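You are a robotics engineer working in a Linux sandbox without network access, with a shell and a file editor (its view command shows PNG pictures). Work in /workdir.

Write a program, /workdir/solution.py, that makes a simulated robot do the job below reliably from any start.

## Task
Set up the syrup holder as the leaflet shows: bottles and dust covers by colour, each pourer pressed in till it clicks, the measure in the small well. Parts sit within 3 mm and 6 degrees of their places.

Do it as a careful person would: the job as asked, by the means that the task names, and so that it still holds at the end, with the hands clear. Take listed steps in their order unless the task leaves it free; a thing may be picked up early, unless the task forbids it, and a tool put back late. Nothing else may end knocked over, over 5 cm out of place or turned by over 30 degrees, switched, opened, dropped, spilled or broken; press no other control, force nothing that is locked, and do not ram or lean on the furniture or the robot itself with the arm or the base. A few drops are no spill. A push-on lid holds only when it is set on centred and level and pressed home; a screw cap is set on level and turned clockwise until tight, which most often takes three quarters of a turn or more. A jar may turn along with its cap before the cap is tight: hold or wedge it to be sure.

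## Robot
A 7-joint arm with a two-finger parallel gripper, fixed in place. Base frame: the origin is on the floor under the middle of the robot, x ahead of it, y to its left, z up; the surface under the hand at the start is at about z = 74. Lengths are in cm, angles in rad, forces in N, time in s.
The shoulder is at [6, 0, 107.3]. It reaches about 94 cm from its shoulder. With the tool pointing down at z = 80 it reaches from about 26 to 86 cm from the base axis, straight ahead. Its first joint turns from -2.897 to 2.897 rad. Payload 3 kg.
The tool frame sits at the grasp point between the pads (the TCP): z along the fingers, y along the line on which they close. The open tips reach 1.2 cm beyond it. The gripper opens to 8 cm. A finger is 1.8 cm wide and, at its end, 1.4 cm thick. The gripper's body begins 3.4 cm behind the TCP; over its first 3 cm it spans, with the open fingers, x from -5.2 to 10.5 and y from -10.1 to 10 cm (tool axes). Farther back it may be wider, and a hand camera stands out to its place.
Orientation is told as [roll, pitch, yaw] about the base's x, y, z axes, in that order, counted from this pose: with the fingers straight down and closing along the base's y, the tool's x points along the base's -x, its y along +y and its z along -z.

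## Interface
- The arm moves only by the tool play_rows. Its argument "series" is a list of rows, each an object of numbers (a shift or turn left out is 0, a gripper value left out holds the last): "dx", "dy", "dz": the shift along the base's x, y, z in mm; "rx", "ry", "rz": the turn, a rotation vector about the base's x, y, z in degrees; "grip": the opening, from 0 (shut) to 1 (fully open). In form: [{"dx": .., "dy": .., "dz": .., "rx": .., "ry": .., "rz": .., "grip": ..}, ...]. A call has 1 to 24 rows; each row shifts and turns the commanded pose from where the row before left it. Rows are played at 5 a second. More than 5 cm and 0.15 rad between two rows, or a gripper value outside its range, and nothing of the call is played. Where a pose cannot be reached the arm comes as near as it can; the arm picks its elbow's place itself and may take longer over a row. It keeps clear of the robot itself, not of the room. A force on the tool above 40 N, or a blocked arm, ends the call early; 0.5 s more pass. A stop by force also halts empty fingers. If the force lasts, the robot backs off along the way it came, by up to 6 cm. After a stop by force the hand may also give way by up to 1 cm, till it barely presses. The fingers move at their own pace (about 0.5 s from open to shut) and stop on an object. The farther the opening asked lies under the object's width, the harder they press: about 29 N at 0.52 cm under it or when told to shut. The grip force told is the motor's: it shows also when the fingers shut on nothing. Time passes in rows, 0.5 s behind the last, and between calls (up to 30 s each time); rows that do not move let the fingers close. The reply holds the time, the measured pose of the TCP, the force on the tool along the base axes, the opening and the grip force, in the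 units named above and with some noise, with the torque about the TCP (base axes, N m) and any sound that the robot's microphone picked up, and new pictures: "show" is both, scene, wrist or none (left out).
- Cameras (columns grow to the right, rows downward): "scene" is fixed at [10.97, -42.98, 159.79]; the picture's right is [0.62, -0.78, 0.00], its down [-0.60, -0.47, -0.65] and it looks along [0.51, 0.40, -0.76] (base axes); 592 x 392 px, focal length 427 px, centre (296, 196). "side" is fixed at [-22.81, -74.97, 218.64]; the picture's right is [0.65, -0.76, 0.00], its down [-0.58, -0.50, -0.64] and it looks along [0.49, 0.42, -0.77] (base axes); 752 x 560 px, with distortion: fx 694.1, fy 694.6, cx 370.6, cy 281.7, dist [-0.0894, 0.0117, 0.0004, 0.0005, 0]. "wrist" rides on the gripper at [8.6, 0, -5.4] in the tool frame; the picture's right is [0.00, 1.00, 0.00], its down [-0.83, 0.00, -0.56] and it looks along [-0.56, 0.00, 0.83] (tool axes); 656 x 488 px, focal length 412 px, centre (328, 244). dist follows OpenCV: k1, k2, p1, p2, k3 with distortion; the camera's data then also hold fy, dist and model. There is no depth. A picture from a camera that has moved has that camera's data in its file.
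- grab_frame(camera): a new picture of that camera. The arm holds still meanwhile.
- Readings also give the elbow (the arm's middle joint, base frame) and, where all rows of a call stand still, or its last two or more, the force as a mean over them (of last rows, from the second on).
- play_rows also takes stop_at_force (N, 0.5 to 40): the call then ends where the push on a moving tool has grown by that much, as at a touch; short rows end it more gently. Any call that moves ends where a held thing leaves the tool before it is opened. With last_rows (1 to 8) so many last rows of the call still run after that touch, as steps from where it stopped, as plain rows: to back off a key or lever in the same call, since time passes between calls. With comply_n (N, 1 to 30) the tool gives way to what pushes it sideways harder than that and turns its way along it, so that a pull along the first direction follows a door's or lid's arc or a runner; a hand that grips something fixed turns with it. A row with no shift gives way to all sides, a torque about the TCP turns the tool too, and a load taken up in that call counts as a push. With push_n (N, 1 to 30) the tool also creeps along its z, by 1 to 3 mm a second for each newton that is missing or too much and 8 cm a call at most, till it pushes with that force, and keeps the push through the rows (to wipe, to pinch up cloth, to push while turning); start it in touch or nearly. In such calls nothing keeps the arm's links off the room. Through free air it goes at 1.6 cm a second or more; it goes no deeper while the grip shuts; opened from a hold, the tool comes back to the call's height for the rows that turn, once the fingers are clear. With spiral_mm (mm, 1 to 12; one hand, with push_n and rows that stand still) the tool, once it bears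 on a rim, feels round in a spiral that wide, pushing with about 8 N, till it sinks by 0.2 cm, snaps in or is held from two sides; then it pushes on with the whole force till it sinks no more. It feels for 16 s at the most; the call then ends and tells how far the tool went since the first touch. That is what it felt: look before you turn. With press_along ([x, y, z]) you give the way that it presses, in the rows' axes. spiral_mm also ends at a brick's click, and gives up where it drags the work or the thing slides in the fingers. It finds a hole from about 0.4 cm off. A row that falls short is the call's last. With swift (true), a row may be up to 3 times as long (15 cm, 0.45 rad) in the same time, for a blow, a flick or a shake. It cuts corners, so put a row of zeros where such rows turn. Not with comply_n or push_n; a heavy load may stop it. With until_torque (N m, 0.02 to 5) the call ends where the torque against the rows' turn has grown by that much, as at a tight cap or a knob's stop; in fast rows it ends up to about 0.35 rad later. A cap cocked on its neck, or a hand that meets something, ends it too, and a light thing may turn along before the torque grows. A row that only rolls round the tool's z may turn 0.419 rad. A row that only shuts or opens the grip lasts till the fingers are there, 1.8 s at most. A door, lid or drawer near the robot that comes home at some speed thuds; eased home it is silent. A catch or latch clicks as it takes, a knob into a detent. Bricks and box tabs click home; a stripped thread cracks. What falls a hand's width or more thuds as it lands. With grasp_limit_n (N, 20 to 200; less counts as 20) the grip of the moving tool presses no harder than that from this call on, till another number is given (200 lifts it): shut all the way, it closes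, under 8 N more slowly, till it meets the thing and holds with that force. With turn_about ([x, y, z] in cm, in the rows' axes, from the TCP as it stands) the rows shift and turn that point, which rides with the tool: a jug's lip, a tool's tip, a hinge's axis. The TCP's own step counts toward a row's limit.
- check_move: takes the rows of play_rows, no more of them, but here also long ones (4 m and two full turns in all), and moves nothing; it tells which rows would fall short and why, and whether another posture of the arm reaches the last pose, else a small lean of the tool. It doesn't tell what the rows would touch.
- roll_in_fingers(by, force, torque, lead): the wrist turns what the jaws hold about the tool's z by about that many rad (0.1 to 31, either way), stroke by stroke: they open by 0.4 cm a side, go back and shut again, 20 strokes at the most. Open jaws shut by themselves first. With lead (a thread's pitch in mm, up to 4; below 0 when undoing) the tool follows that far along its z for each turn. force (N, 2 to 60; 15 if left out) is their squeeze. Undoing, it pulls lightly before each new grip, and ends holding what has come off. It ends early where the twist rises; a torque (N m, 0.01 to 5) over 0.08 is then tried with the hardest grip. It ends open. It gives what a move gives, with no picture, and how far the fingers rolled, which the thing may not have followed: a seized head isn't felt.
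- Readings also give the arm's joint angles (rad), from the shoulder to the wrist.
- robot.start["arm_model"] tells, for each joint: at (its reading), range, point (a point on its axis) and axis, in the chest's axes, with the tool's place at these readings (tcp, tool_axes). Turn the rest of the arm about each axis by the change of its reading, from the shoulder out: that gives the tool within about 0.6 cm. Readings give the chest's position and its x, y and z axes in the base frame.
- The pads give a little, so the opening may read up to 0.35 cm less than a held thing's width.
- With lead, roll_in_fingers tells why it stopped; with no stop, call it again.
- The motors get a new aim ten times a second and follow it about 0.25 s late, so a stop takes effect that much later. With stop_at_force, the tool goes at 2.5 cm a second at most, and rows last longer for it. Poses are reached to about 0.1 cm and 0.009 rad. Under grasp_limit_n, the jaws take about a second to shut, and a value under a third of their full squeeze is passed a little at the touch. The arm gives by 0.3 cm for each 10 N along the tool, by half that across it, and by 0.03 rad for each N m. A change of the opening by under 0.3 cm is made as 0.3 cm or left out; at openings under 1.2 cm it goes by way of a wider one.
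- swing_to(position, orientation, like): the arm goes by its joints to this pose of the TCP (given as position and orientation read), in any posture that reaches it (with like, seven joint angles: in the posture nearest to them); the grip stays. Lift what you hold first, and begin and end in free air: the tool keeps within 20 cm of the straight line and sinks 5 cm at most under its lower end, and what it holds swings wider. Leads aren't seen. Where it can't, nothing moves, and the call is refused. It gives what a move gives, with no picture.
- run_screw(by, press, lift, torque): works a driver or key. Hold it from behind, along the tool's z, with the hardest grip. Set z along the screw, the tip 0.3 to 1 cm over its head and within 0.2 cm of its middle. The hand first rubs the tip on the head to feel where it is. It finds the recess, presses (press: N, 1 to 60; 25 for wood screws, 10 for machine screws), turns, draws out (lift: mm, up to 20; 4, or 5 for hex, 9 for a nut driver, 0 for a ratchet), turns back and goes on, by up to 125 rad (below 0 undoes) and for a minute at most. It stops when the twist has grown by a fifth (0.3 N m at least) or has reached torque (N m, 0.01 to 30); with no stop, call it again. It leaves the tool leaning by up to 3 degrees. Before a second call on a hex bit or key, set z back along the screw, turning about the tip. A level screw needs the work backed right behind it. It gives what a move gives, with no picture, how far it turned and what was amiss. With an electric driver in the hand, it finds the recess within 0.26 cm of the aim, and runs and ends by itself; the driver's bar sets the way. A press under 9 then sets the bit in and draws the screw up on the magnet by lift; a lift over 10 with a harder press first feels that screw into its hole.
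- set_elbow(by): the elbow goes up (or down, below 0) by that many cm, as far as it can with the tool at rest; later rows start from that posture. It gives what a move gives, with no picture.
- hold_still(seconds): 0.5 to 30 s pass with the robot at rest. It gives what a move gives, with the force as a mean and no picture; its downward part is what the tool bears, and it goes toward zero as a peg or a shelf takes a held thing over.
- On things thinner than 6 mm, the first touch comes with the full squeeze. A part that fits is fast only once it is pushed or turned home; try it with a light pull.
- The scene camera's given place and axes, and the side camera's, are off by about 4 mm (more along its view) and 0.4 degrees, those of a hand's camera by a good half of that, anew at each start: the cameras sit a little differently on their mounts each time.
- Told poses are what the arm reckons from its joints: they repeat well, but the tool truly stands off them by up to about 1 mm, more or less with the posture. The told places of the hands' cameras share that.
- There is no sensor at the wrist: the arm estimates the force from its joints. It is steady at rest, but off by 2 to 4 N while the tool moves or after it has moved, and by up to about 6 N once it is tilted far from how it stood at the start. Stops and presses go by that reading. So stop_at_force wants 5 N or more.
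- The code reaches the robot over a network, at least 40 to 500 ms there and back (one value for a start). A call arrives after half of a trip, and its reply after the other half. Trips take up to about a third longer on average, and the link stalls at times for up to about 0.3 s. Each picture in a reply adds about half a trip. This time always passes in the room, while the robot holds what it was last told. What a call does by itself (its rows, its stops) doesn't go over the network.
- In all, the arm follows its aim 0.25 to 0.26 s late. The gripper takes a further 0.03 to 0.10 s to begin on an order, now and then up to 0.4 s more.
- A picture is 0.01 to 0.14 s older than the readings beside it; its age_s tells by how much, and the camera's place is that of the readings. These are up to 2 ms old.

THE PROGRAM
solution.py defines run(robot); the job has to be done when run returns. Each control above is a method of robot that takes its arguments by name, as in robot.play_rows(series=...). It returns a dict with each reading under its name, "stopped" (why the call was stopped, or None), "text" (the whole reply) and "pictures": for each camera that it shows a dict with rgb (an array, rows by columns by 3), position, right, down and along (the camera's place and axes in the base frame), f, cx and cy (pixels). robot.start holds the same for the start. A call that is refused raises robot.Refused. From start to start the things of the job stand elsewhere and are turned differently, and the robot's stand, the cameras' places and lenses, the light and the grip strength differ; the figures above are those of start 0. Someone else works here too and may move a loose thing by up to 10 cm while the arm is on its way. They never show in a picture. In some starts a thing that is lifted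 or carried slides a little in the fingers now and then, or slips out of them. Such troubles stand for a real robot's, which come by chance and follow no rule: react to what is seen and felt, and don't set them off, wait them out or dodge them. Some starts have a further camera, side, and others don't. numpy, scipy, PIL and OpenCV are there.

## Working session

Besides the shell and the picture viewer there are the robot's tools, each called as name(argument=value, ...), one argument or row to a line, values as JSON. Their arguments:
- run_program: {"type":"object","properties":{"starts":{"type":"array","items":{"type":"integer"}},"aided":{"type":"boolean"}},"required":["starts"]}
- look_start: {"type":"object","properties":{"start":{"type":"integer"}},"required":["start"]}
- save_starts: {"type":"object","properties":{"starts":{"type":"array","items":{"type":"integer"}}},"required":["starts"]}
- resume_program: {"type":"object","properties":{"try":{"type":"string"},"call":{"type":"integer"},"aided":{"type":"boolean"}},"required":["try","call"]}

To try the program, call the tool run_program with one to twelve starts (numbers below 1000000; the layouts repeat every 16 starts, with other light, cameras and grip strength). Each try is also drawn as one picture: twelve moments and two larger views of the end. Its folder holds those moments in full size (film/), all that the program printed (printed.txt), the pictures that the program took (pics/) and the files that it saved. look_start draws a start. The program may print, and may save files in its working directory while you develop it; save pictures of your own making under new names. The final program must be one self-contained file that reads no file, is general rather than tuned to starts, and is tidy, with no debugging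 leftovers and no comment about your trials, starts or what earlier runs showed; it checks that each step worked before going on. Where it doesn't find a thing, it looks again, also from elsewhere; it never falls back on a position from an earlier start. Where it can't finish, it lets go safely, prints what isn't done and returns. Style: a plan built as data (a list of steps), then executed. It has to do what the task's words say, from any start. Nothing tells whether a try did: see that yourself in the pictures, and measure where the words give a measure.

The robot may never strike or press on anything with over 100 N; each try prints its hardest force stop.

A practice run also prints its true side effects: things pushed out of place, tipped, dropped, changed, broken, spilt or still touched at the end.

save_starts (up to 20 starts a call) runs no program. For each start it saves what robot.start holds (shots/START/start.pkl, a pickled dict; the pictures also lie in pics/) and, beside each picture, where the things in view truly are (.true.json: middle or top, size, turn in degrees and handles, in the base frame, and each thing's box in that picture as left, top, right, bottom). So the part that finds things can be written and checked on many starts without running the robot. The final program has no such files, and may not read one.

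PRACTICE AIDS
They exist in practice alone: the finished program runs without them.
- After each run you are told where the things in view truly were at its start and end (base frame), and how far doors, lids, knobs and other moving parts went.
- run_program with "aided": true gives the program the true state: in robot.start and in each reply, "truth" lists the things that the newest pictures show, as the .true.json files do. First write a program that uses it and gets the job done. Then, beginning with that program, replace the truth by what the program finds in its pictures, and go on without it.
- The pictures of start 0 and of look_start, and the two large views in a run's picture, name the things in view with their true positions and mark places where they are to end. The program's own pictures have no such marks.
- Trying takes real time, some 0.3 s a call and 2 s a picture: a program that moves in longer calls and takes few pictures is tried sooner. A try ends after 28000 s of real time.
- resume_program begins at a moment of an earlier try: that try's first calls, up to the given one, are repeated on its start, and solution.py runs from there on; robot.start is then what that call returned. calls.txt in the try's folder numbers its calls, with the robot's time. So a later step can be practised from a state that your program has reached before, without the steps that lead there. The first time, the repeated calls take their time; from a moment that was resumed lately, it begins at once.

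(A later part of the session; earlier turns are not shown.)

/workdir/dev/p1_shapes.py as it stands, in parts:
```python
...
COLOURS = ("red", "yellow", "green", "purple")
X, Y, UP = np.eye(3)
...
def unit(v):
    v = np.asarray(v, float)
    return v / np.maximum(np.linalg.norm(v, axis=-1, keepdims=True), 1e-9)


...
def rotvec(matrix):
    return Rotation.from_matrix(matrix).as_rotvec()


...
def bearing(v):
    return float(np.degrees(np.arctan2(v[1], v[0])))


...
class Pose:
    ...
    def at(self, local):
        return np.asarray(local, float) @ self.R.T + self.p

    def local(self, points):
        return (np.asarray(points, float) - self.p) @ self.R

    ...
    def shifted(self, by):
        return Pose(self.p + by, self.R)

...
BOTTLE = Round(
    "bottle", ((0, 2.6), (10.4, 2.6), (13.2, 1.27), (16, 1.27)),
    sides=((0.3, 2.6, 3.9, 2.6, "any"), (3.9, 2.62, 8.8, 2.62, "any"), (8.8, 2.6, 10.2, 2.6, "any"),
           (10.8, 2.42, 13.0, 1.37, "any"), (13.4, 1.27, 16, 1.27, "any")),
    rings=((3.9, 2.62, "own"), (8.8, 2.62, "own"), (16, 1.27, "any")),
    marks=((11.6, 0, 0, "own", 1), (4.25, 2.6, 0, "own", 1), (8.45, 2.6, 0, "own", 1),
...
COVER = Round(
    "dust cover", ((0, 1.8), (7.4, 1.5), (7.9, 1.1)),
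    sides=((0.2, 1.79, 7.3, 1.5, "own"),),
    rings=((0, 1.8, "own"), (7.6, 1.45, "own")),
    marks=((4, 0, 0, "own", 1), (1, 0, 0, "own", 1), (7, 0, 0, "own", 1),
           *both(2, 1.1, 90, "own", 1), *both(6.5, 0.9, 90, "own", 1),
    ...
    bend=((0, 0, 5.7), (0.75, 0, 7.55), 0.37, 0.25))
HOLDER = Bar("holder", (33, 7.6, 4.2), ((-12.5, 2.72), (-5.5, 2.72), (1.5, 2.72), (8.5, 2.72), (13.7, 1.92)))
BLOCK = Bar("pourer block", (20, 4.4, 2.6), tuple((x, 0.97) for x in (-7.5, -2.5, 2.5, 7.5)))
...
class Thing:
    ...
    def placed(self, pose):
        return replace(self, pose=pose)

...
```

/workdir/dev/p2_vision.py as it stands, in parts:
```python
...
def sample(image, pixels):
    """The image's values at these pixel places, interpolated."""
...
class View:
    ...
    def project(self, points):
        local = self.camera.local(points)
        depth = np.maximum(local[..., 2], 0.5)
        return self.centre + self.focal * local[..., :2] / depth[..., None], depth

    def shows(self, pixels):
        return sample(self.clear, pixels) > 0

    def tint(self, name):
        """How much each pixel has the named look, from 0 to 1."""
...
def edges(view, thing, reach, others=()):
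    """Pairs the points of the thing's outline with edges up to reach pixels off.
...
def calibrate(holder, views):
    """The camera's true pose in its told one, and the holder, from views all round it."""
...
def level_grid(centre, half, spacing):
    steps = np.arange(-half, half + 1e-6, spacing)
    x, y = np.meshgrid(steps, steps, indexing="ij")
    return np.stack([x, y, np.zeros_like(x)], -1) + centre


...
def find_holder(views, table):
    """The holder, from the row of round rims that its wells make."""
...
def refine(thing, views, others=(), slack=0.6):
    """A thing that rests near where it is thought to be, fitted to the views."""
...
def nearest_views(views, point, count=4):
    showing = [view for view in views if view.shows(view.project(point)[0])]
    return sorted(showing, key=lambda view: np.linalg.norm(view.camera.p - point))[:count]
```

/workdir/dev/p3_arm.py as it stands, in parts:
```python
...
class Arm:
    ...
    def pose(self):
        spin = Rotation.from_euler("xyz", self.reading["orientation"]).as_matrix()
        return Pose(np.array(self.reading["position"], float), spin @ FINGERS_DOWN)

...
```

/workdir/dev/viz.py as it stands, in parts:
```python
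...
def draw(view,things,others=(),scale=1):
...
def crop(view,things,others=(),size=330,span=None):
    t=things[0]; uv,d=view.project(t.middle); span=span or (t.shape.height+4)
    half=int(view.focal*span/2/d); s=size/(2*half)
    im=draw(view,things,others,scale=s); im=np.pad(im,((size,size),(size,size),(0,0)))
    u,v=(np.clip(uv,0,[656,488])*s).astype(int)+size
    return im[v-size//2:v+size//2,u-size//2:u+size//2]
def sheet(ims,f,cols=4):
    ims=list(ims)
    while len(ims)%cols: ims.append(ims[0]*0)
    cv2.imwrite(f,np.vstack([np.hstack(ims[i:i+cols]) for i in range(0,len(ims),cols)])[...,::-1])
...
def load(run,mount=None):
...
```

run_program(
  starts=[224,225,226,227,228,229,230,231],
  aided=true,
)

```text
start 224: the program ran to its end; ended at 43 s after 29 calls; force stops 0; side effects: none; picture: runs/012_start224/film.png
truly, at the start (base frame, cm): red syrup bottle middle [73.5, -28.2, 82.0], turned -125.0 degrees; red dust cover middle [55.8, -14.9, 77.9], turned -116.0 degrees; yellow syrup bottle middle [74.9, 11.9, 82.0], turned -172.0 degrees; yellow dust cover middle [47.9, -9.4, 77.9], turned -145.0 degrees; green syrup bottle middle [69.2, -36.9, 82.0], turned -69.0 degrees; green dust cover middle [45.5, -34.9, 77.9], turned 88.0 degrees; purple syrup bottle middle [73.9, 25.3, 82.0], turned 143.0 degrees; purple dust cover middle [40.0, -11.9, 77.9], turned -113.0 degrees; copper thimble measure middle [58.8, 25.9, 77.1], turned 94.0 degrees; steel pourer middle [63.2, 18.4, 75.3], turned -3.0 degrees; steel pourer middle [46.7, 11.6, 75.3], turned 44.0 degrees; steel pourer middle [43.5, 2.5, 75.3], turned -93.0 degrees; steel pourer middle [61.2, -4.8, 75.8], turned 33.0 degrees; pourer block middle [54.4, 5.0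, 75.3], turned -90.0 degrees
truly, at the end (base frame, cm): red syrup bottle middle [73.5, -28.2, 82.0], turned -125.0 degrees; red dust cover middle [55.8, -14.9, 77.9], turned -116.0 degrees; yellow syrup bottle middle [74.9, 11.9, 82.0], turned -172.0 degrees; yellow dust cover middle [47.9, -9.4, 77.9], turned -145.0 degrees; green syrup bottle middle [69.2, -36.9, 82.0], turned -69.0 degrees; green dust cover middle [45.5, -34.9, 77.9], turned 88.0 degrees; purple syrup bottle middle [73.9, 25.3, 82.0], turned 143.0 degrees; purple dust cover middle [40.0, -11.9, 77.9], turned -113.0 degrees; copper thimble measure middle [58.8, 25.9, 77.1], turned 94.0 degrees; steel pourer middle [63.2, 18.4, 75.3], turned -3.0 degrees; steel pourer middle [46.7, 11.6, 75.3], turned 44.0 degrees; steel pourer middle [43.5, 2.5, 75.3], turned -93.0 degrees; steel pourer middle [61.2, -4.8, 75.8], turned 33.0 degrees; pourer block middle [54.4, 5.0, 75.3], turned -90.0 degrees

start 225: the program ran to its end; ended at 44 s after 29 calls; force stops 0; side effects: none; picture: runs/012_start225/film.png
truly, at the start (base frame, cm): red syrup bottle middle [76.4, -22.1, 82.0], turned -149.0 degrees; red dust cover middle [52.1, -20.4, 77.9], turned 51.0 degrees; yellow syrup bottle middle [60.2, 29.4, 82.0], turned -114.0 degrees; yellow dust cover middle [57.9, -6.3, 77.9], turned -85.0 degrees; green syrup bottle middle [59.4, -21.5, 82.0], turned -103.0 degrees; green dust cover middle [48.3, -30.6, 77.9], turned 134.0 degrees; purple syrup bottle middle [79.7, 32.9, 82.0], turned 9.0 degrees; purple dust cover middle [45.8, -2.9, 77.9], turned 109.0 degrees; copper thimble measure middle [47.8, 31.7, 77.1], turned -46.0 degrees; steel pourer middle [58.6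, 16.5, 75.3], turned -95.0 degrees; steel pourer middle [54.4, 12.5, 78.3], turned -90.0 degrees; steel pourer middle [45.3, 8.5, 75.3], turned -41.0 degrees; steel pourer middle [60.6, 5.0, 75.9], turned -113.0 degrees; pourer block middle [54.4, 10.0, 75.3], turned -90.0 degrees
truly, at the end (base frame, cm): red syrup bottle middle [76.4, -22.1, 82.0], turned -149.0 degrees; red dust cover middle [52.1, -20.4, 77.9], turned 51.0 degrees; yellow syrup bottle middle [60.2, 29.4, 82.0], turned -114.0 degrees; yellow dust cover middle [57.9, -6.3, 77.9], turned -85.0 degrees; green syrup bottle middle [59.4, -21.5, 82.0], turned -103.0 degrees; green dust cover middle [48.3, -30.6, 77.9], turned 134.0 degrees; purple syrup bottle middle [79.7, 32.9, 82.0], turned 9.0 degrees; purple dust cover middle [45.8, -2.9, 77.9], turned 109.0 degrees; copper thimble measure middle [47.8, 31.7, 77.1], turned -46.0 degrees; steel pourer middle [58.6, 16.5, 75.3], turned -95.0 degrees; steel pourer middle [54.4, 12.5, 78.3], turned -90.0 degrees; steel pourer middle [45.3, 8.5, 75.3], turned -41.0 degrees; steel pourer middle [60.6, 5.0, 75.9], turned -113.0 degrees; pourer block middle [54.4, 10.0, 75.3], turned -90.0 degrees

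start 226: the program ran to its end; ended at 42 s after 29 calls; force stops 0; side effects: none; picture: runs/012_start226/film.png
truly, at the start (base frame, cm): red syrup bottle middle [75.3, 34.9, 82.0], turned -15.0 degrees; red dust cover middle [50.9, 20.7, 77.9], turned -36.0 degrees; yellow syrup bottle middle [24.6, 72.2, 82.0], turned -26.0 degrees; yellow dust cover middle [45.5, 23.0, 77.9], turned -134.0 degrees; green syrup bottle middle [71.8, 43.3, 82.0], turned -46.0 degrees; green dust cover middle [57.9, 13.7, 77.9], turned 60.0 degrees; purple syrup bottle middle [41.4, 80.6, 82.0], turned 50.0 degrees; purple dust cover middle [56.4, 36.6, 77.9], turned 25.0 degrees; copper thimble measure middle [22.0, 51.8, 77.1], turned 91.0 degrees; steel pourer middle [36.4, 57.9, 75.3], turned 1.0 degrees; steel pourer middle [31.4, 34.4, 75.3], turned 127.0 degrees; steel pourer middle [40.0, 35.3, 75.3], turned 33.0 degrees; steel pourer middle [48.3, 44.0, 75.3], turned 64.0 degrees
truly, at the end (base frame, cm): red syrup bottle middle [75.3, 34.9, 82.0], turned -15.0 degrees; red dust cover middle [50.9, 20.7, 77.9], turned -36.0 degrees; yellow syrup bottle middle [24.6, 72.2, 82.0], turned -26.0 degrees; yellow dust cover middle [45.5, 23.0, 77.9], turned -134.0 degrees; green syrup bottle middle [71.8, 43.3, 82.0], turned -46.0 degrees; green dust cover middle [57.9, 13.7, 77.9], turned 60.0 degrees; purple syrup bottle middle [41.4, 80.6, 82.0], turned 50.0 degrees; purple dust cover middle [56.4, 36.6, 77.9], turned 25.0 degrees; copper thimble measure middle [22.0, 51.8, 77.1], turned 91.0 degrees; steel pourer middle [36.4, 57.9, 75.3], turned 1.0 degrees; steel pourer middle [31.4, 34.4, 75.3], turned 127.0 degrees; steel pourer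 middle [40.0, 35.3, 75.3], turned 33.0 degrees; steel pourer middle [48.3, 44.0, 75.3], turned 64.0 degrees; pourer block middle [38.5, 45.5, 75.3], turned -45.0 degrees

start 227: the program ran to its end; ended at 41 s after 29 calls; force stops 0; side effects: none; picture: runs/012_start227/film.png
truly, at the start (base frame, cm): red syrup bottle middle [77.7, -8.4, 82.0], turned 53.0 degrees; red dust cover middle [55.3, 0.0, 77.9], turned 51.0 degrees; yellow syrup bottle middle [69.1, 50.9, 82.0], turned -111.0 degrees; yellow dust cover middle [60.7, 18.0, 77.9], turned -67.0 degrees; green syrup bottle middle [56.8, -7.7, 82.0], turned 140.0 degrees; green dust cover middle [53.8, -17.2, 77.9], turned -19.0 degrees; purple syrup bottle middle [72.9, 39.6, 82.0], turned 157.0 degrees; purple dust cover middle [53.0, 11.4, 77.9], turned 10.0 degrees; copper thimble measure middle [50.2, 50.6, 77.1], turned -27.0 degrees; steel pourer middle [46.5, 41.9, 75.3], turned 134.0 degrees; steel pourer middle [58.1, 36.3, 78.3], turned -107.0 degrees; steel pourer middle [56.6, 31.5, 78.3], turned -107.0 degrees; steel pourer middle [44.8, 31.7, 75.3], turned 4.0 degrees; pourer block middle [57.3, 33.9, 75.3], turned -107.0 degrees; brass spacer middle [47.7, 76.0, 78.6], turned -90.0 degrees
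truly, at the end (base frame, cm): red syrup bottle middle [77.7, -8.4, 82.0], turned 53.0 degrees; red dust cover middle [55.3, 0.0, 77.9], turned 51.0 degrees; yellow syrup bottle middle [69.1, 50.9, 82.0], turned -111.0 degrees; yellow dust cover middle [60.7, 18.0, 77.9], turned -67.0 degrees; green syrup bottle middle [56.8, -7.7, 82.0], turned 140.0 degrees; green dust cover middle [53.8, -17.2, 77.9], turned -19.0 degrees; purple syrup bottle middle [72.9, 39.6, 82.0], turned 157.0 degrees; purple dust cover middle [53.0, 11.4, 77.9], turned 10.0 degrees; copper thimble measure middle [50.2, 50.6, 77.1], turned -27.0 degrees; steel pourer middle [46.5, 41.9, 75.3], turned 134.0 degrees; steel pourer middle [58.1, 36.3, 78.3], turned -107.0 degrees; steel pourer middle [56.6, 31.5, 78.3], turned -107.0 degrees; steel pourer middle [44.8, 31.7, 75.3], turned 4.0 degrees

start 228: the program ran to its end; ended at 42 s after 29 calls; force stops 0; side effects: none; picture: runs/012_start228/film.png
truly, at the start (base frame, cm): red syrup bottle middle [71.7, -35.1, 82.0], turned -110.0 degrees; red dust cover middle [39.9, -26.8, 77.9], turned -13.0 degrees; yellow syrup bottle middle [67.2, 13.2, 82.0], turned -104.0 degrees; yellow dust cover middle [49.1, -18.3, 77.9], turned -54.0 degrees; green syrup bottle middle [60.8, -39.0, 82.0], turned 45.0 degrees; green dust cover middle [53.0, -40.8, 77.9], turned -26.0 degrees; purple syrup bottle middle [71.1, 22.1, 82.0], turned 153.0 degrees; purple dust cover middle [57.3, -27.6, 77.9], turned 11.0 degrees; copper thimble measure middle [44.5, 8.2, 77.1], turned -99.0 degrees; steel pourer middle [58.0, 15.2, 75.3], turned -1.0 degrees; steel pourer middle [42.8, -6.7, 75.3], turned 88.0 degrees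; steel pourer middle [39.7, 0.2, 75.3], turned -115.0 degrees; steel pourer middle [51.2, -12.1, 75.3], turned -96.0 degrees; pourer block middle [54.4, 0.0, 75.3], turned -90.0 degrees
truly, at the end (base frame, cm): red syrup bottle middle [71.7, -35.1, 82.0], turned -110.0 degrees; red dust cover middle [39.9, -26.8, 77.9], turned -13.0 degrees; yellow syrup bottle middle [67.2, 13.2, 82.0], turned -104.0 degrees; yellow dust cover middle [49.1, -18.3, 77.9], turned -54.0 degrees; green syrup bottle middle [60.8, -39.0, 82.0], turned 45.0 degrees; green dust cover middle [53.0, -40.8, 77.9], turned -26.0 degrees; purple syrup bottle middle [71.1, 22.1, 82.0], turned 153.0 degrees; purple dust cover middle [57.3, -27.6, 77.9], turned 11.0 degrees; copper thimble measure middle [44.5, 8.2, 77.1], turned -99.0 degrees; steel pourer middle [58.0, 15.2, 75.3], turned -1.0 degrees; steel pourer middle [42.8, -6.7, 75.3], turned 88.0 degrees; steel pourer middle [39.7, 0.2, 75.3], turned -115.0 degrees; steel pourer middle [51.2, -12.1, 75.3], turned -96.0 degrees; pourer block middle [54.4, 0.0, 75.3], turned -90.0 degrees

start 229: the program ran to its end; ended at 50 s after 29 calls; force stops 0; side effects: none; picture: runs/012_start229/film.png
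truly, at the start (base frame, cm): red syrup bottle middle [86.5, -9.6, 82.0], turned -10.0 degrees; red dust cover middle [41.9, 6.4, 77.9], turned -98.0 degrees; yellow syrup bottle middle [65.6, 46.8, 82.0], turned -105.0 degrees; yellow dust cover middle [57.2, 14.2, 77.9], turned 18.0 degrees; green syrup bottle middle [72.7, -12.2, 82.0], turned 104.0 degrees; green dust cover middle [62.3, -3.0, 77.9], turned -107.0 degrees; purple syrup bottle middle [74.6, 43.0, 82.0], turned -40.0 degrees; purple dust cover middle [51.0, 9.6, 77.9], turned 175.0 degrees; copper thimble measure middle [40.4, 31.5, 77.1], turned 159.0 degrees; steel pourer middle [59.7, 34.3, 75.3], turned 68.0 degrees; steel pourer middle [54.4, 32.5, 78.3], turned -90.0 degrees; steel pourer middle [58.9, 27.9, 75.3], turned 120.0 degrees; steel pourer middle [47.4, 22.5, 75.3], turned 147.0 degrees; pourer block middle [54.4, 30.0, 75.3], turned -90.0 degrees
truly, at the end (base frame, cm): red syrup bottle middle [86.5, -9.6, 82.0], turned -10.0 degrees; red dust cover middle [41.9, 6.4, 77.9], turned -98.0 degrees; yellow syrup bottle middle [65.6, 46.8, 82.0], turned -105.0 degrees; yellow dust cover middle [57.2, 14.2, 77.9], turned 18.0 degrees; green syrup bottle middle [72.7, -12.2, 82.0], turned 104.0 degrees; green dust cover middle [62.3, -3.0, 77.9], turned -107.0 degrees; purple syrup bottle middle [74.6, 43.0, 82.0], turned -40.0 degrees; purple dust cover middle [51.0, 9.6, 77.9], turned 175.0 degrees; copper thimble measure middle [40.4, 31.5, 77.1], turned 159.0 degrees; steel pourer middle [59.7, 34.3, 75.3], turned 68.0 degrees; steel pourer middle [54.4, 32.5, 78.3], turned -90.0 degrees; steel pourer middle [58.9, 27.9, 75.3], turned 120.0 degrees; steel pourer middle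 [47.4, 22.5, 75.3], turned 147.0 degrees; pourer block middle [54.4, 30.0, 75.3], turned -90.0 degrees

start 230: the program ran to its end; ended at 53 s after 29 calls; force stops 0; side effects: none; picture: runs/012_start230/film.png
truly, at the start (base frame, cm): red syrup bottle middle [81.1, 40.7, 82.0], turned 42.0 degrees; red dust cover middle [40.0, 25.6, 77.9], turned -70.0 degrees; yellow syrup bottle middle [32.9, 65.2, 82.0], turned 72.0 degrees; yellow dust cover middle [47.4, 39.4, 77.9], turned 118.0 degrees; green syrup bottle middle [75.0, 32.2, 82.0], turned -149.0 degrees; green dust cover middle [66.2, 23.2, 77.9], turned 47.0 degrees; purple syrup bottle middle [42.7, 80.2, 82.0], turned -144.0 degrees; purple dust cover middle [52.9, 35.9, 77.9], turned 165.0 degrees; copper thimble measure middle [26.2, 76.9, 77.1], turned 48.0 degrees; steel pourer middle [26.6, 42.4, 75.3], turned -50.0 degrees; steel pourer middle [36.1, 55.5, 75.3], turned -57.0 degrees; steel pourer middle [32.5, 44.8, 75.3], turned -164.0 degrees; steel pourer middle [37.8, 35.2, 75.3], turned 4.0 degrees; pourer block middle [34.9, 49.1, 75.3], turned -45.0 degrees
truly, at the end (base frame, cm): red syrup bottle middle [81.1, 40.7, 82.0], turned 42.0 degrees; red dust cover middle [40.0, 25.6, 77.9], turned -70.0 degrees; yellow syrup bottle middle [32.9, 65.2, 82.0], turned 72.0 degrees; yellow dust cover middle [47.4, 39.4, 77.9], turned 118.0 degrees; green syrup bottle middle [75.0, 32.2, 82.0], turned -149.0 degrees; green dust cover middle [66.2, 23.2, 77.9], turned 47.0 degrees; purple syrup bottle middle [42.7, 80.2, 82.0], turned -144.0 degrees; purple dust cover middle [52.9, 35.9, 77.9], turned 165.0 degrees; copper thimble measure middle [26.2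, 76.9, 77.1], turned 48.0 degrees; steel pourer middle [26.6, 42.4, 75.3], turned -50.0 degrees; steel pourer middle [36.1, 55.5, 75.3], turned -57.0 degrees; steel pourer middle [32.5, 44.8, 75.3], turned -164.0 degrees; steel pourer middle [37.8, 35.2, 75.3], turned 4.0 degrees; pourer block middle [34.9, 49.1, 75.3], turned -45.0 degrees; leaflet middle [63.2, 63.3, 87.3], turned -49.0 degrees

start 231: the program ran to its end; ended at 44 s after 29 calls; force stops 0; side effects: none; picture: runs/012_start231/film.png
truly, at the start (base frame, cm): red syrup bottle middle [86.6, 22.3, 82.0], turned 96.0 degrees; red dust cover middle [63.2, 17.6, 77.9], turned -55.0 degrees; yellow syrup bottle middle [35.8, 58.0, 82.0], turned 46.0 degrees; yellow dust cover middle [53.3, 19.7, 77.9], turned 85.0 degrees; green syrup bottle middle [77.6, 18.4, 82.0], turned 135.0 degrees; green dust cover middle [58.2, 10.5, 77.9], turned -152.0 degrees; purple syrup bottle middle [55.3, 58.4, 82.0], turned 13.0 degrees; purple dust cover middle [67.9, 22.1, 77.9], turned 141.0 degrees; copper thimble measure middle [29.0, 61.4, 77.1], turned 6.0 degrees; steel pourer middle [34.1, 36.2, 75.3], turned 61.0 degrees; steel pourer middle [44.5, 45.0, 75.3], turned 146.0 degrees; steel pourer middle [41.4, 28.7, 75.3], turned -169.0 degrees; steel pourer middle [56.8, 33.1, 75.3], turned -21.0 degrees; pourer block middle [45.5, 38.5, 75.3], turned -45.0 degrees
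truly, at the end (base frame, cm): red syrup bottle middle [86.6, 22.3, 82.0], turned 96.0 degrees; red dust cover middle [63.2, 17.6, 77.9], turned -55.0 degrees; yellow syrup bottle middle [35.8, 58.0, 82.0], turned 46.0 degrees; yellow dust cover middle [53.3, 19.7, 77.9], turned 85.0 degrees; green syrup bottle middle [77.6, 18.4, 82.0], turned 135.0 degrees; green dust cover middle [58.2, 10.5, 77.9], turned -152.0 degrees; purple syrup bottle middle [55.3, 58.4, 82.0], turned 13.0 degrees; purple dust cover middle [67.9, 22.1, 77.9], turned 141.0 degrees; copper thimble measure middle [29.0, 61.4, 77.1], turned 6.0 degrees; steel pourer middle [34.1, 36.2, 75.3], turned 61.0 degrees; steel pourer middle [44.5, 45.0, 75.3], turned 146.0 degrees; steel pourer middle [41.4, 28.7, 75.3], turned -169.0 degrees; steel pourer middle [56.8, 33.1, 75.3], turned -21.0 degrees; pourer block middle [45.5, 38.5, 75.3], turned -45.0 degrees
```

```bash
cd /workdir; cat > dev/t3.py <<'E'
for f in ('p1_shapes.py','p2_vision.py','viz.py'): exec(open('/workdir/dev/'+f).read())
RUNS=sorted(glob.glob('/workdir/runs/012*'))+sorted(glob.glob('/workdir/runs/011*'))
out={}
for k,run in enumerate(RUNS):
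    V,T=load(run); t0=time.time()
    H=find_holder(V[:4],74.0)
    m,H2=calibrate(H,V)
    out[k]=(run,m.p,m.R,H2.pose.p,H2.pose.R)
    errs=[]
    for t in T:
        if 'dust' in t['name']:
            c=Thing(COVER,Pose(np.r_[t['centre'][:2],74.0]),t['name'].split()[0])
            f=refine(c,nearest_views(V,c.middle),[H2])
            errs.append((f.pose.p-c.pose.p)[:2])
    errs=np.array(errs)
    print(k,H2.pose.p,round(bearing(H2.pose.R[:,0]),1),round(H.match,2),round(H2.match,2),m.p,np.degrees(rotvec(m.R)),'cover err',errs.mean(0),np.abs(errs).max().round(2),round(time.time()-t0,1))
pickle.dump(out,open('/workdir/dev/cal.pkl','wb'))
E
python3 dev/t3.py
```

```text
0 [66.48 -5.01 73.8 ] -90.0 0.72 0.76 [ 0.16  0.01 -0.39] [-0.06  0.13  0.03] cover err [0.03 0.03] 0.09 1.5
1 [66.39  0.01 73.72] -89.9 0.71 0.65 [-0.04  0.05  0.57] [-0.22  0.09 -0.09] cover err [-0.02  0.01] 0.1 1.5
2 [54.16 46.88 73.8 ] -45.1 0.77 0.78 [ 0.1  -0.21 -0.27] [-0.09  0.28  0.18] cover err [ 0.09 -0.13] 0.17 1.5
3 [66.38 20.07 73.83] -89.9 0.62 0.67 [ 0.11 -0.14 -0.2 ] [-0.23 -0.08  0.26] cover err [-0.    0.02] 0.08 1.5
4 [66.44 -9.98 73.65] -89.9 0.56 0.73 [-0.21  0.09 -0.47] [ 0.03  0.14 -0.14] cover err [0.05 0.02] 0.08 1.5
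5 [66.43 19.89 73.87] -90.1 0.75 0.8 [ 0.12  0.08 -0.13] [-0.17  0.17 -0.08] cover err [-0.02 -0.09] 0.12 1.5
6 [50.65 50.59 73.71] -45.1 0.69 0.7 [ 0.01 -0.03 -0.09] [ 0.07 -0.24 -0.06] cover err [0.16 0.03] 0.18 1.5
7 [61.14 39.95 73.78] -45.0 0.75 0.71 [-0.15 -0.08  0.36] [0.12 0.36 0.29] cover err [-0.   -0.01] 0.05 1.5
8 [66.45  4.97 73.71] -90.0 0.63 0.68 [-0.02 -0.05 -0.15] [-0.28  0.1   0.15] cover err [-0.02 -0.05] 0.1 1.5
9 [ 66.44 -10.01  73.69] -90.1 0.81 0.79 [-0.18 -0.08  0.18] [ 0.11  0.03 -0.02] cover err [-0.02  0.01] 0.08 1.6
10 [ 43.39 -50.59  73.77] -135.0 0.78 0.74 [-0.12 -0.18  0.21] [ 0.08 -0.07  0.  ] cover err [-0.06 -0.06] 0.12 1.5
11 [61.04 47.02 73.72] -45.0 0.7 0.64 [-0.08 -0.04  0.48] [ 0.07 -0.09 -0.06] cover err [-0.07 -0.03] 0.11 1.6
12 [ 71.43 -10.11  73.76] -90.1 0.76 0.74 [ 0.06 -0.18  0.22] [-0.38  0.21  0.05] cover err [-0.06 -0.09] 0.13 1.5
13 [66.39 -5.03 73.71] -90.0 0.67 0.76 [-0.01 -0.14 -0.21] [-0.23 -0.1   0.05] cover err [-0.05 -0.01] 0.09 1.5
14 [66.42 -5.08 73.66] -90.0 0.75 0.71 [ 0.08 -0.28  0.2 ] [0.02 0.06 0.05] cover err [-0.02 -0.05] 0.1 1.5
15 [ 50.51 -43.46  73.82] -135.0 0.67 0.64 [-0.06 -0.17  0.2 ] [0.01 0.05 0.02] cover err [-0.01  0.03] 0.09 1.5
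```

```bash
cd /workdir; cat >> dev/viz.py <<'E'
def loadcal(k):
    run,mp,mR,hp,hR=pickle.load(open('/workdir/dev/cal.pkl','rb'))[k]
    V,T=load(run,Pose(mp,mR)); return V,T,Thing(HOLDER,Pose(hp,hR))
E
python3 -c "
for f in ('p1_shapes.py','p2_vision.py','viz.py'): exec(open('/workdir/dev/'+f).read())
V,T,H=loadcal(5)
a=draw(V[7],[H],scale=2)[250:750]; b=draw(V[12],[H],scale=2)[250:750]
cv2.imwrite('v/a.png',np.vstack([a,b])[...,::-1])
"
```

```text
(no output)
```

View /workdir/v/a.png

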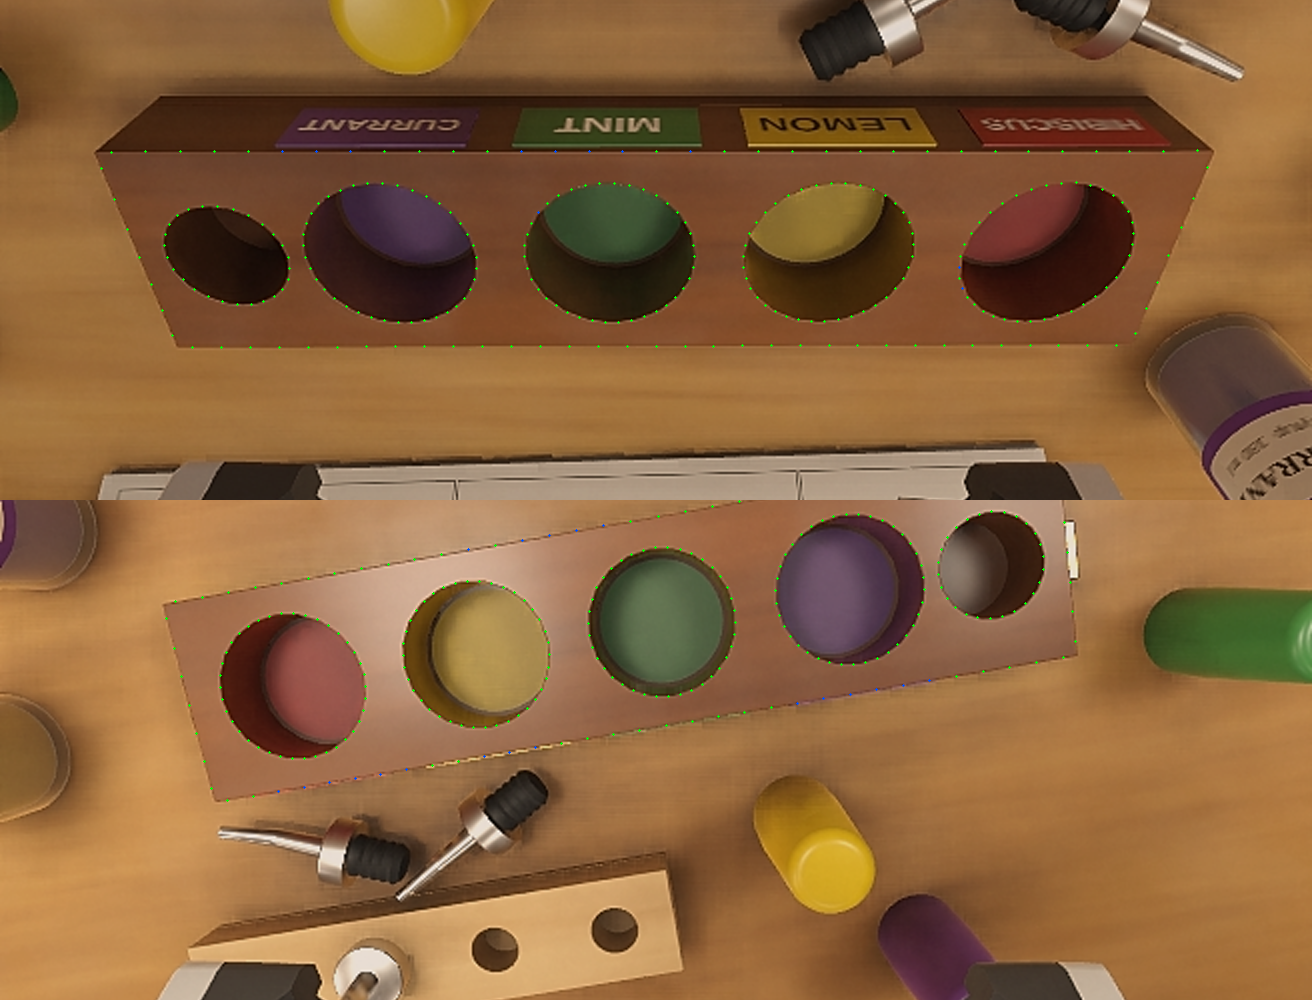

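```bash
cd /workdir; sed -i 's/(33, 7.6, 4.2)/(33, 7.6, 4.0)/' dev/p1_shapes.py; cat > dev/t4.py <<'E'
for f in ('p1_shapes.py','p2_vision.py','viz.py'): exec(open('/workdir/dev/'+f).read())
from collections import defaultdict
acc=defaultdict(list)
for k in range(16):
    V,T,H=loadcal(k); H=H.placed(H.pose.shifted(0.2*UP))
    for v in V[4:]:
        P,m,o,c=edges(v,H,2)
        if not len(P): continue
        L=H.pose.local(P); m=m@H.pose.R
        for l,mm,oo,cc in zip(L,m,o,c):
            if cc<0.5: continue
            if abs(l[1])>3.79: key='y%+d'%np.sign(l[1]); n=Y*np.sign(l[1]); acc[key].append((mm@n,mm[2],oo))
            elif abs(l[0])>16.49: key='x%+d'%np.sign(l[0]); n=X*np.sign(l[0]); acc[key].append((mm@n,mm[2],oo))
            else:
                x,r=min(HOLDER.holes,key=lambda h:abs(np.hypot(l[0]-h[0],l[1])-h[1])); n=unit([l[0]-x,l[1],0]); acc[x].append((mm@n,mm[0],mm[1],mm[2],oo))
for k,a in acc.items():
    a=np.array(a); s=np.linalg.lstsq(a[:,:-1],a[:,-1],rcond=None)[0]; print(k,len(a),np.round(s*10,2),'mm',np.std(a[:,-1]-a[:,:-1]@s).round(2))
E
python3 dev/t4.py
```

```text
y+1 3531 [-0.4   0.85] mm 0.4
y-1 3973 [ 0.08 -0.38] mm 0.8
x+1 757 [-0.04  0.7 ] mm 0.54
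-5.5 4779 [-0.48 -0.09 -0.29  0.36] mm 0.4
1.5 4978 [-0.73 -0.01 -0.33  1.01] mm 0.41
8.5 4740 [-0.58  0.05 -0.34  0.66] mm 0.42
13.7 2917 [-0.57  0.1  -0.38  0.91] mm 0.44
x-1 739 [0.09 0.77] mm 0.6
-12.5 4256 [-0.58 -0.12 -0.29  0.62] mm 0.41
```

```bash
cd /workdir; sed -i 's/2\.72/2.67/g; s/1\.92/1.87/' dev/p1_shapes.py; python3 dev/t3.py | cut -c1-60 | awk '{printf "%s | ", $0} NR%2==0{print ""}'; cat > dev/t5.py <<'E'
for f in ('p1_shapes.py','p2_vision.py','viz.py'): exec(open('/workdir/dev/'+f).read())
ims=[]
for k in (0,3,9,12):
    V,T,H=loadcal(k)
    for t in T:
        if 'syrup' in t['name']:
            c=Thing(BOTTLE,Pose(np.r_[t['centre'][:2],74.0]),t['name'].split()[0])
            vs=nearest_views(V,c.middle,2)
            for v in vs: ims.append(crop(v,[c],size=230,span=17))
sheet(ims,'v/a.png',8)
E
python3 dev/t5.py
```

```text
0 [66.46 -5.   74.06] -90.0 0.86 0.84 [ 0.15  0.05 -0.37] [- | 1 [66.36  0.01 73.94] -89.9 0.72 0.78 [-0.04  0.03  0.66] [- | 
2 [54.14 46.87 74.05] -45.1 0.87 0.85 [ 0.07 -0.18 -0.25] [- | 3 [66.35 20.07 74.06] -89.9 0.78 0.78 [ 0.12 -0.13 -0.13] [- | 
4 [66.4  -9.98 73.95] -89.9 0.68 0.83 [-0.2   0.16 -0.49] [  | 5 [66.4  19.89 74.1 ] -90.0 0.87 0.87 [ 0.11  0.11 -0.09] [- | 
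6 [50.63 50.57 74.  ] -45.1 0.83 0.8 [ 0.04  0.03 -0.11] [ 0 | 7 [61.12 39.92 74.01] -45.0 0.68 0.82 [-0.14 -0.07  0.42] [0 | 
8 [66.41  4.97 73.97] -90.0 0.79 0.8 [-0.02 -0.04 -0.1 ] [-0 | 9 [ 66.42 -10.01  73.96] -90.1 0.86 0.86 [-0.15 -0.04  0.19] | 
10 [ 43.38 -50.57  74.  ] -135.0 0.8 0.84 [-0.09 -0.16  0.27 | 11 [61.02 46.98 73.95] -45.0 0.74 0.77 [-0.07 -0.06  0.58] [ | 
12 [ 71.4  -10.11  74.02] -90.1 0.86 0.84 [ 0.04 -0.15  0.24 | 13 [66.36 -5.02 73.96] -90.0 0.85 0.86 [-0.02 -0.1  -0.16] [ | 
14 [66.38 -5.08 73.92] -90.0 0.81 0.81 [ 0.07 -0.25  0.23] [ | 15 [ 50.48 -43.44  74.07] -135.0 0.75 0.77 [-0.06 -0.16  0.2 | 
```

View /workdir/v/a.png

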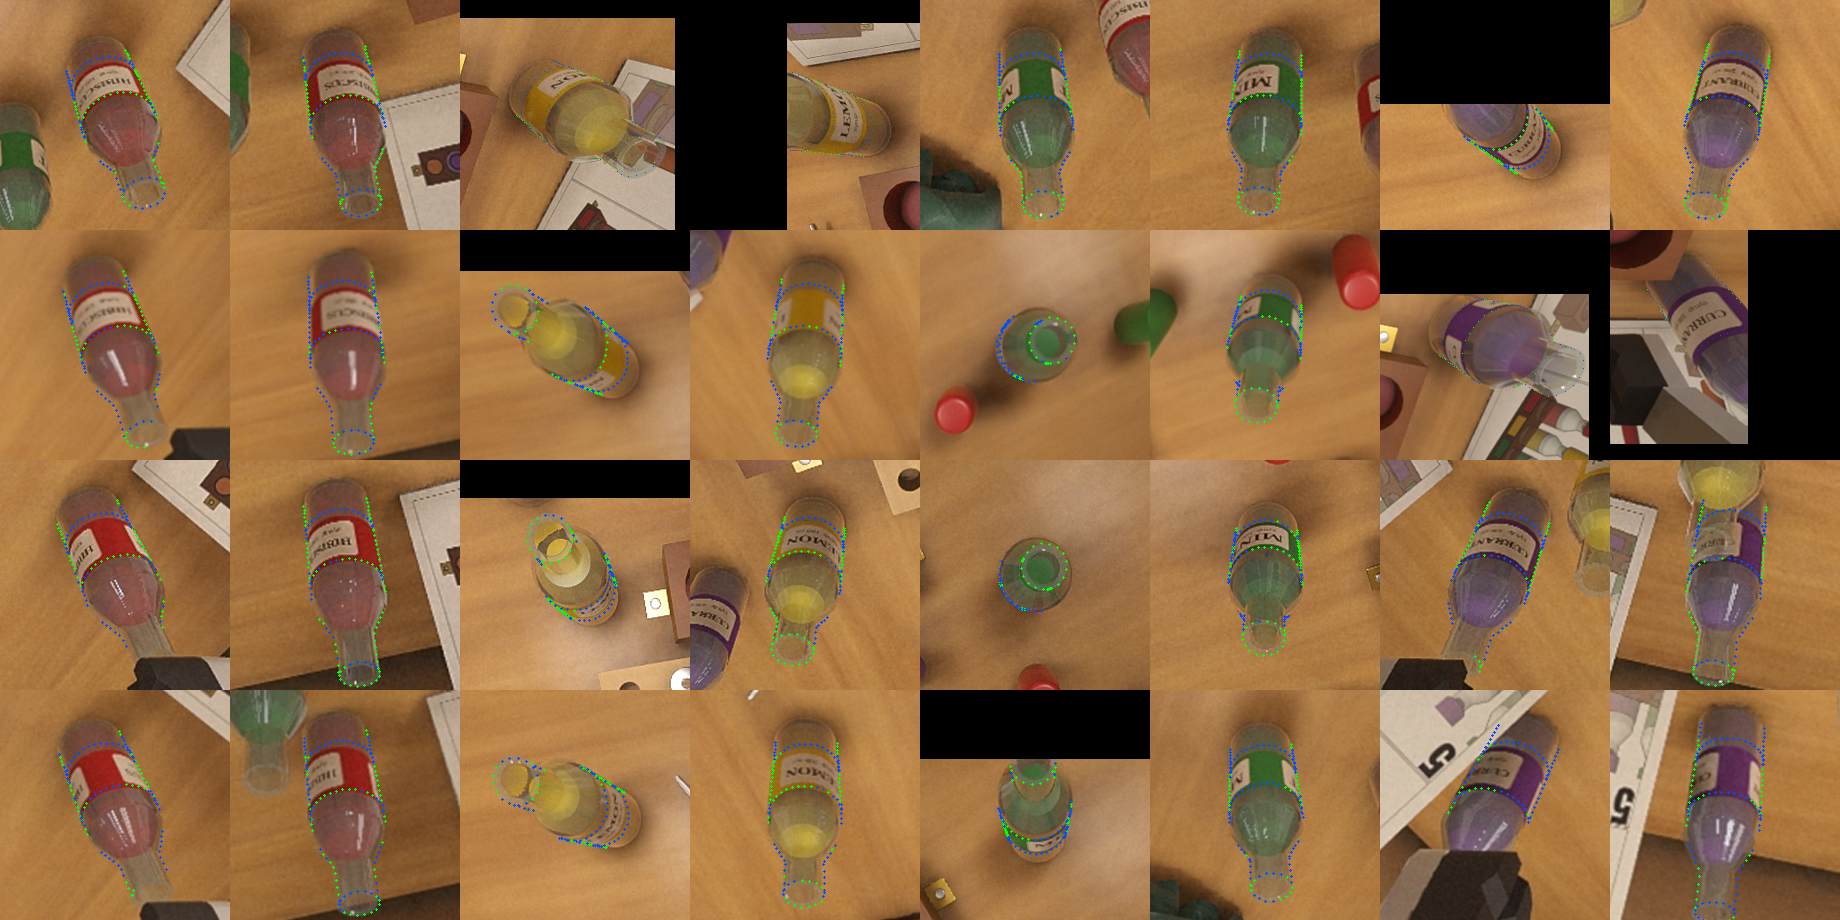

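```bash
cd /workdir; cat > dev/t6.py <<'E'
for f in ('p1_shapes.py','p2_vision.py','viz.py'): exec(open('/workdir/dev/'+f).read())
hs=np.arange(-0.5,17,0.1); rs=np.arange(-3.6,3.6,0.05)
rows=[]
for col in COLOURS:
  A=np.zeros((len(hs),len(rs),3)); N=np.zeros((len(hs),len(rs),1)); F=np.zeros((len(hs),61,3)); FN=np.zeros((len(hs),61,1)); E=np.zeros((len(hs),len(rs))); FE=np.zeros((len(hs),61))
  for k in range(16):
    V,T,H=loadcal(k)
    t=[t for t in T if t['name'].startswith(col+' syrup')][0]; foot=np.r_[t['centre'][:2],74.0]
    for v in nearest_views(V,foot+8*UP,5):
        s=v.camera.p-foot; d=np.hypot(*s[:2])
        if d<14: continue
        fr=unit([s[0],s[1],0]); be=np.cross(UP,fr)
        g=np.linalg.norm(np.stack(np.gradient(v.shades,axis=(0,1)),-1),axis=(-1,-2)).astype('f4')
        P=foot+hs[:,None,None]*UP+rs[None,:,None]*be+(rs[None,:,None]**2/d)*fr
        px=v.project(P)[0]; m=v.shows(px)[...,None]; A+=m*sample(v.rgb,px); N+=m; E+=m[...,0]*sample(g,px)
        a=np.radians(np.linspace(-90,90,61)); r=np.interp(hs,*zip(*BOTTLE.profile))
        P=foot+hs[:,None,None]*UP+r[:,None,None]*(np.cos(a)[:,None]*fr+np.sin(a)[:,None]*be)
        px=v.project(P)[0]; m=v.shows(px)[...,None]; F+=m*sample(v.rgb,px); FN+=m; FE+=m[...,0]*sample(g,px)
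  E/=N[...,0]; FE/=FN[...,0]
  rows.append(np.hstack([A/N,F/FN,np.dstack([E*8]*3),np.dstack([FE*8]*3)])[::-1])
  p=FE[:,22:39].mean(1); print(col,'front peaks',[(round(hs[i],1),round(p[i],3)) for i in range(1,len(p)-1) if p[i]>p[i-1] and p[i]>=p[i+1] and p[i]>0.03])
  for h0,h1 in ((1,3.5),(5,8),(9,9.8),(14,15.5)):
    p=E[(hs>h0)&(hs<h1)].mean(0); print('   ',h0,h1,[(round(rs[i],2),round(p[i],3)) for i in range(1,len(p)-1) if p[i]>p[i-1] and p[i]>=p[i+1] and abs(rs[i])>(2.1 if h0<12 else 0.8)])
im=np.vstack([np.hstack(rows[:2]),np.hstack(rows[2:])]); cv2.imwrite('v/a.png',cv2.resize((im.clip(0,1)*255).astype('u1'),None,fx=1.6,fy=2)[...,::-1])
E
python3 dev/t6.py | sed 's/np.float64//g'
```

```text
red front peaks [((0.3), (0.087)), ((4.6), (0.302)), ((5.0), (0.368)), ((6.1), (0.093)), ((6.9), (0.122)), ((7.4), (0.125)), ((8.5), (0.397)), ((9.0), (0.356)), ((10.8), (0.074)), ((11.9), (0.083)), ((13.0), (0.097)), ((14.0), (0.076)), ((16.4), (0.069))]
    1 3.5 [((-3.55), (0.026)), ((-2.1), (0.172)), ((3.35), (0.024))]
    5 8 [((-2.55), (0.232)), ((2.5), (0.226))]
    9 9.8 [((-3.45), (0.024)), ((-2.45), (0.147)), ((2.4), (0.127))]
    14 15.5 [((-3.35), (0.037)), ((-2.8), (0.042)), ((-2.35), (0.04)), ((-1.95), (0.029)), ((-1.2), (0.113)), ((1.05), (0.088)), ((1.95), (0.023)), ((2.35), (0.022)), ((2.55), (0.022)), ((2.9), (0.023))]
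yellow front peaks [((0.2), (0.065)), ((0.9), (0.046)), ((4.6), (0.177)), ((5.0), (0.257)), ((6.1), (0.074)), ((7.0), (0.12)), ((7.3), (0.122)), ((8.4), (0.261)), ((9.0), (0.241)), ((10.5), (0.042)), ((11.9), (0.072)), ((13.1), (0.061)), ((14.4), (0.049)), ((15.1), (0.049)), ((16.0), (0.075)), ((16.4), (0.08))]
    1 3.5 [((-3.55), (0.02)), ((-2.1), (0.125))]
    5 8 [((-3.45), (0.021)), ((-2.5), (0.142)), ((-2.3), (0.144)), ((2.55), (0.142)), ((3.45), (0.021))]
    9 9.8 [((-3.5), (0.022)), ((-2.5), (0.096)), ((2.5), (0.12)), ((3.25), (0.031))]
    14 15.5 [((-3.5), (0.029)), ((-3.1), (0.023)), ((-2.65), (0.03)), ((-2.3), (0.028)), ((-2.15), (0.029)), ((-1.7), (0.032)), ((-0.9), (0.078)), ((1.1), (0.078)), ((1.25), (0.079)), ((2.0), (0.031)), ((2.6), (0.039)), ((3.05), (0.044)), ((3.5), (0.041))]
green front peaks [((0.3), (0.077)), ((1.1), (0.067)), ((5.0), (0.239)), ((7.2), (0.129)), ((8.5), (0.259)), ((9.1), (0.215)), ((10.7), (0.058)), ((11.9), (0.078)), ((13.0), (0.071)), ((14.7), (0.056)), ((16.0), (0.05)), ((16.4), (0.074))]
    1 3.5 [((-2.15), (0.165)), ((2.15), (0.149))]
    5 8 [((-2.5), (0.183)), ((-2.2), (0.161)), ((2.5), (0.166))]
    9 9.8 [((-2.35), (0.177)), ((2.35), (0.148)), ((3.15), (0.023)), ((3.4), (0.023))]
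    14 15.5 [((-3.0), (0.047)), ((-2.35), (0.037)), ((-1.9), (0.039)), ((-1.15), (0.092)), ((1.05), (0.08)), ((1.8), (0.031)), ((2.6), (0.027)), ((2.7), (0.027)), ((3.4), (0.031))]
purple front peaks [((0.2), (0.081)), ((0.7), (0.072)), ((4.6), (0.187)), ((5.0), (0.248)), ((6.1), (0.071)), ((7.0), (0.102)), ((7.3), (0.103)), ((8.5), (0.26)), ((9.0), (0.214)), ((10.5), (0.048)), ((11.8), (0.06)), ((12.4), (0.042)), ((13.1), (0.06)), ((13.9), (0.075)), ((15.0), (0.041)), ((16.0), (0.049)), ((16.3), (0.065))]
    1 3.5 [((-2.1), (0.174)), ((2.2), (0.144))]
    5 8 [((-2.5), (0.225)), ((2.55), (0.179)), ((3.4), (0.03))]
    9 9.8 [((-3.45), (0.02)), ((-3.35), (0.02)), ((-2.3), (0.164)), ((2.45), (0.164))]
    14 15.5 [((-3.5), (0.024)), ((-3.15), (0.03)), ((-2.7), (0.023)), ((-2.05), (0.035)), ((-0.95), (0.085)), ((1.3), (0.096)), ((1.7), (0.046)), ((2.0), (0.042)), ((2.6), (0.039)), ((3.05), (0.036))]
```

View /workdir/v/a.png

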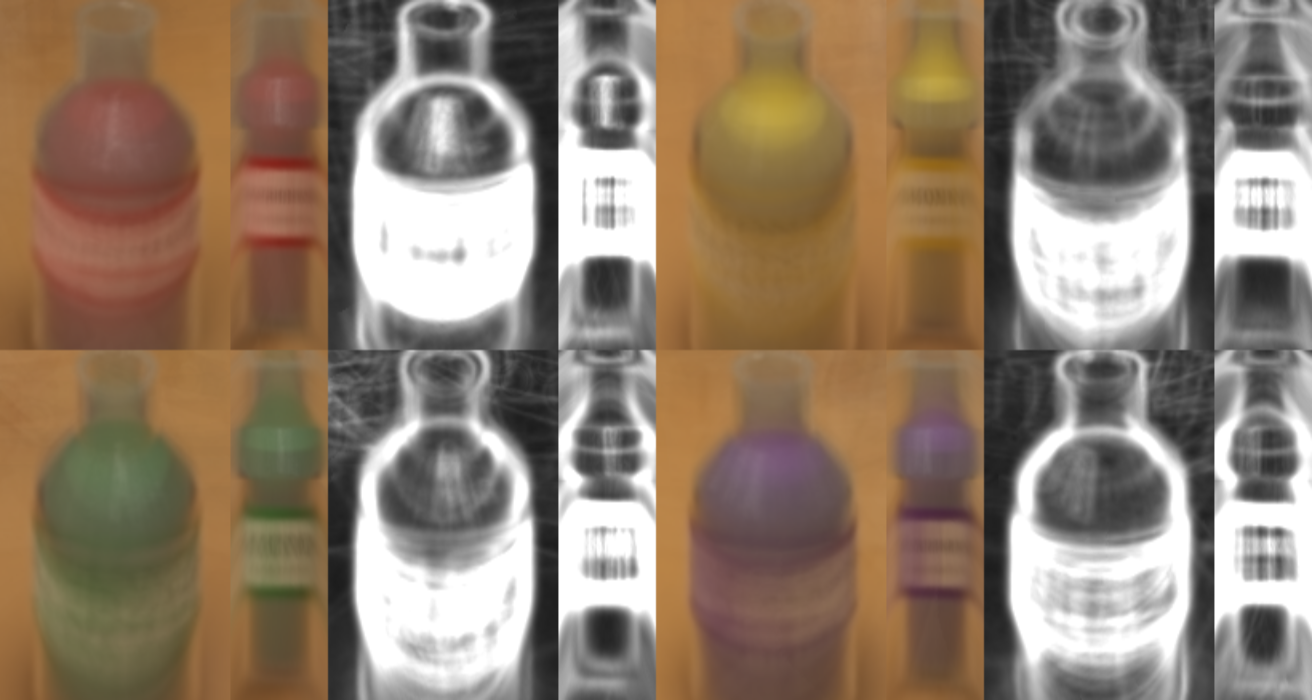

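```bash
cd /workdir; cat > dev/t7.py <<'E'
for f in ('p1_shapes.py','p2_vision.py','viz.py'): exec(open('/workdir/dev/'+f).read())
from collections import defaultdict
acc=defaultdict(list)
for k in range(16):
    V,T,H=loadcal(k)
    for v in V: v.hsv=cv2.cvtColor(cv2.GaussianBlur(v.rgb,(0,0),1.0),cv2.COLOR_RGB2HSV)
    for t in T:
        col=t['name'].split()[0]; foot=np.r_[t['centre'][:2],74.0]
        pts={'syrup':[('top',11.3,0),('lab',8.75,2.6),('low',2.5,2.6)],'dust':[('cov',4,0)],'thimble':[('m',2.5,1.8),('hol',6.2,0)]}.get(t['name'].split()[1],[])
        for v in nearest_views(V,foot+5*UP,6):
            s=v.camera.p-foot; fr=unit([s[0],s[1],0])
            for nm,h,r in pts:
                if r and np.hypot(*s[:2])<12: continue
                px=v.project(foot+h*UP+r*fr)[0]
                if v.shows(px):
                    a=v.hsv[int(px[1]),int(px[0])]; acc[col,nm].append(((a[0]+130)%360-130,a[1],a[2],sample(v.tint(col if nm!='hol' else 'hollow'),px)))
    for v in V[4:]:
        for p in level_grid(H.pose.at([0,-15,0]),15,10).reshape(-1,3):
            px=v.project(p)[0]
            if v.shows(px): a=v.hsv[int(px[1]),int(px[0])]; acc['z','table'].append(((a[0]+130)%360-130,a[1],a[2],0))
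    for c,(x,r) in zip(COLOURS,HOLDER.holes):
        v=V[12]; px=v.project(H.pose.at([x,0,0.8]))[0]; a=v.hsv[int(px[1]),int(px[0])]; acc[c,'well'].append(((a[0]+130)%360-130,a[1],a[2],sample(v.tint(c),px)))
for k,a in sorted(acc.items()):
    a=np.array(a); q=np.percentile(a,[10,50,90],axis=0).T; print(k,len(a),'h',q[0].round(),'s',q[1],'v',q[2],'tint',a[:,3].mean().round(2))
E
python3 dev/t7.py
```

```text
Traceback (most recent call last):
  File "/workdir/dev/t7.py", line 9, in <module>
    pts={'syrup':[('top',11.3,0),('lab',8.75,2.6),('low',2.5,2.6)],'dust':[('cov',4,0)],'thimble':[('m',2.5,1.8),('hol',6.2,0)]}.get(t['name'].split()[1],[])
                                                                                                                                     ~~~~~~~~~~~~~~~~~^^^
IndexError: list index out of range
```

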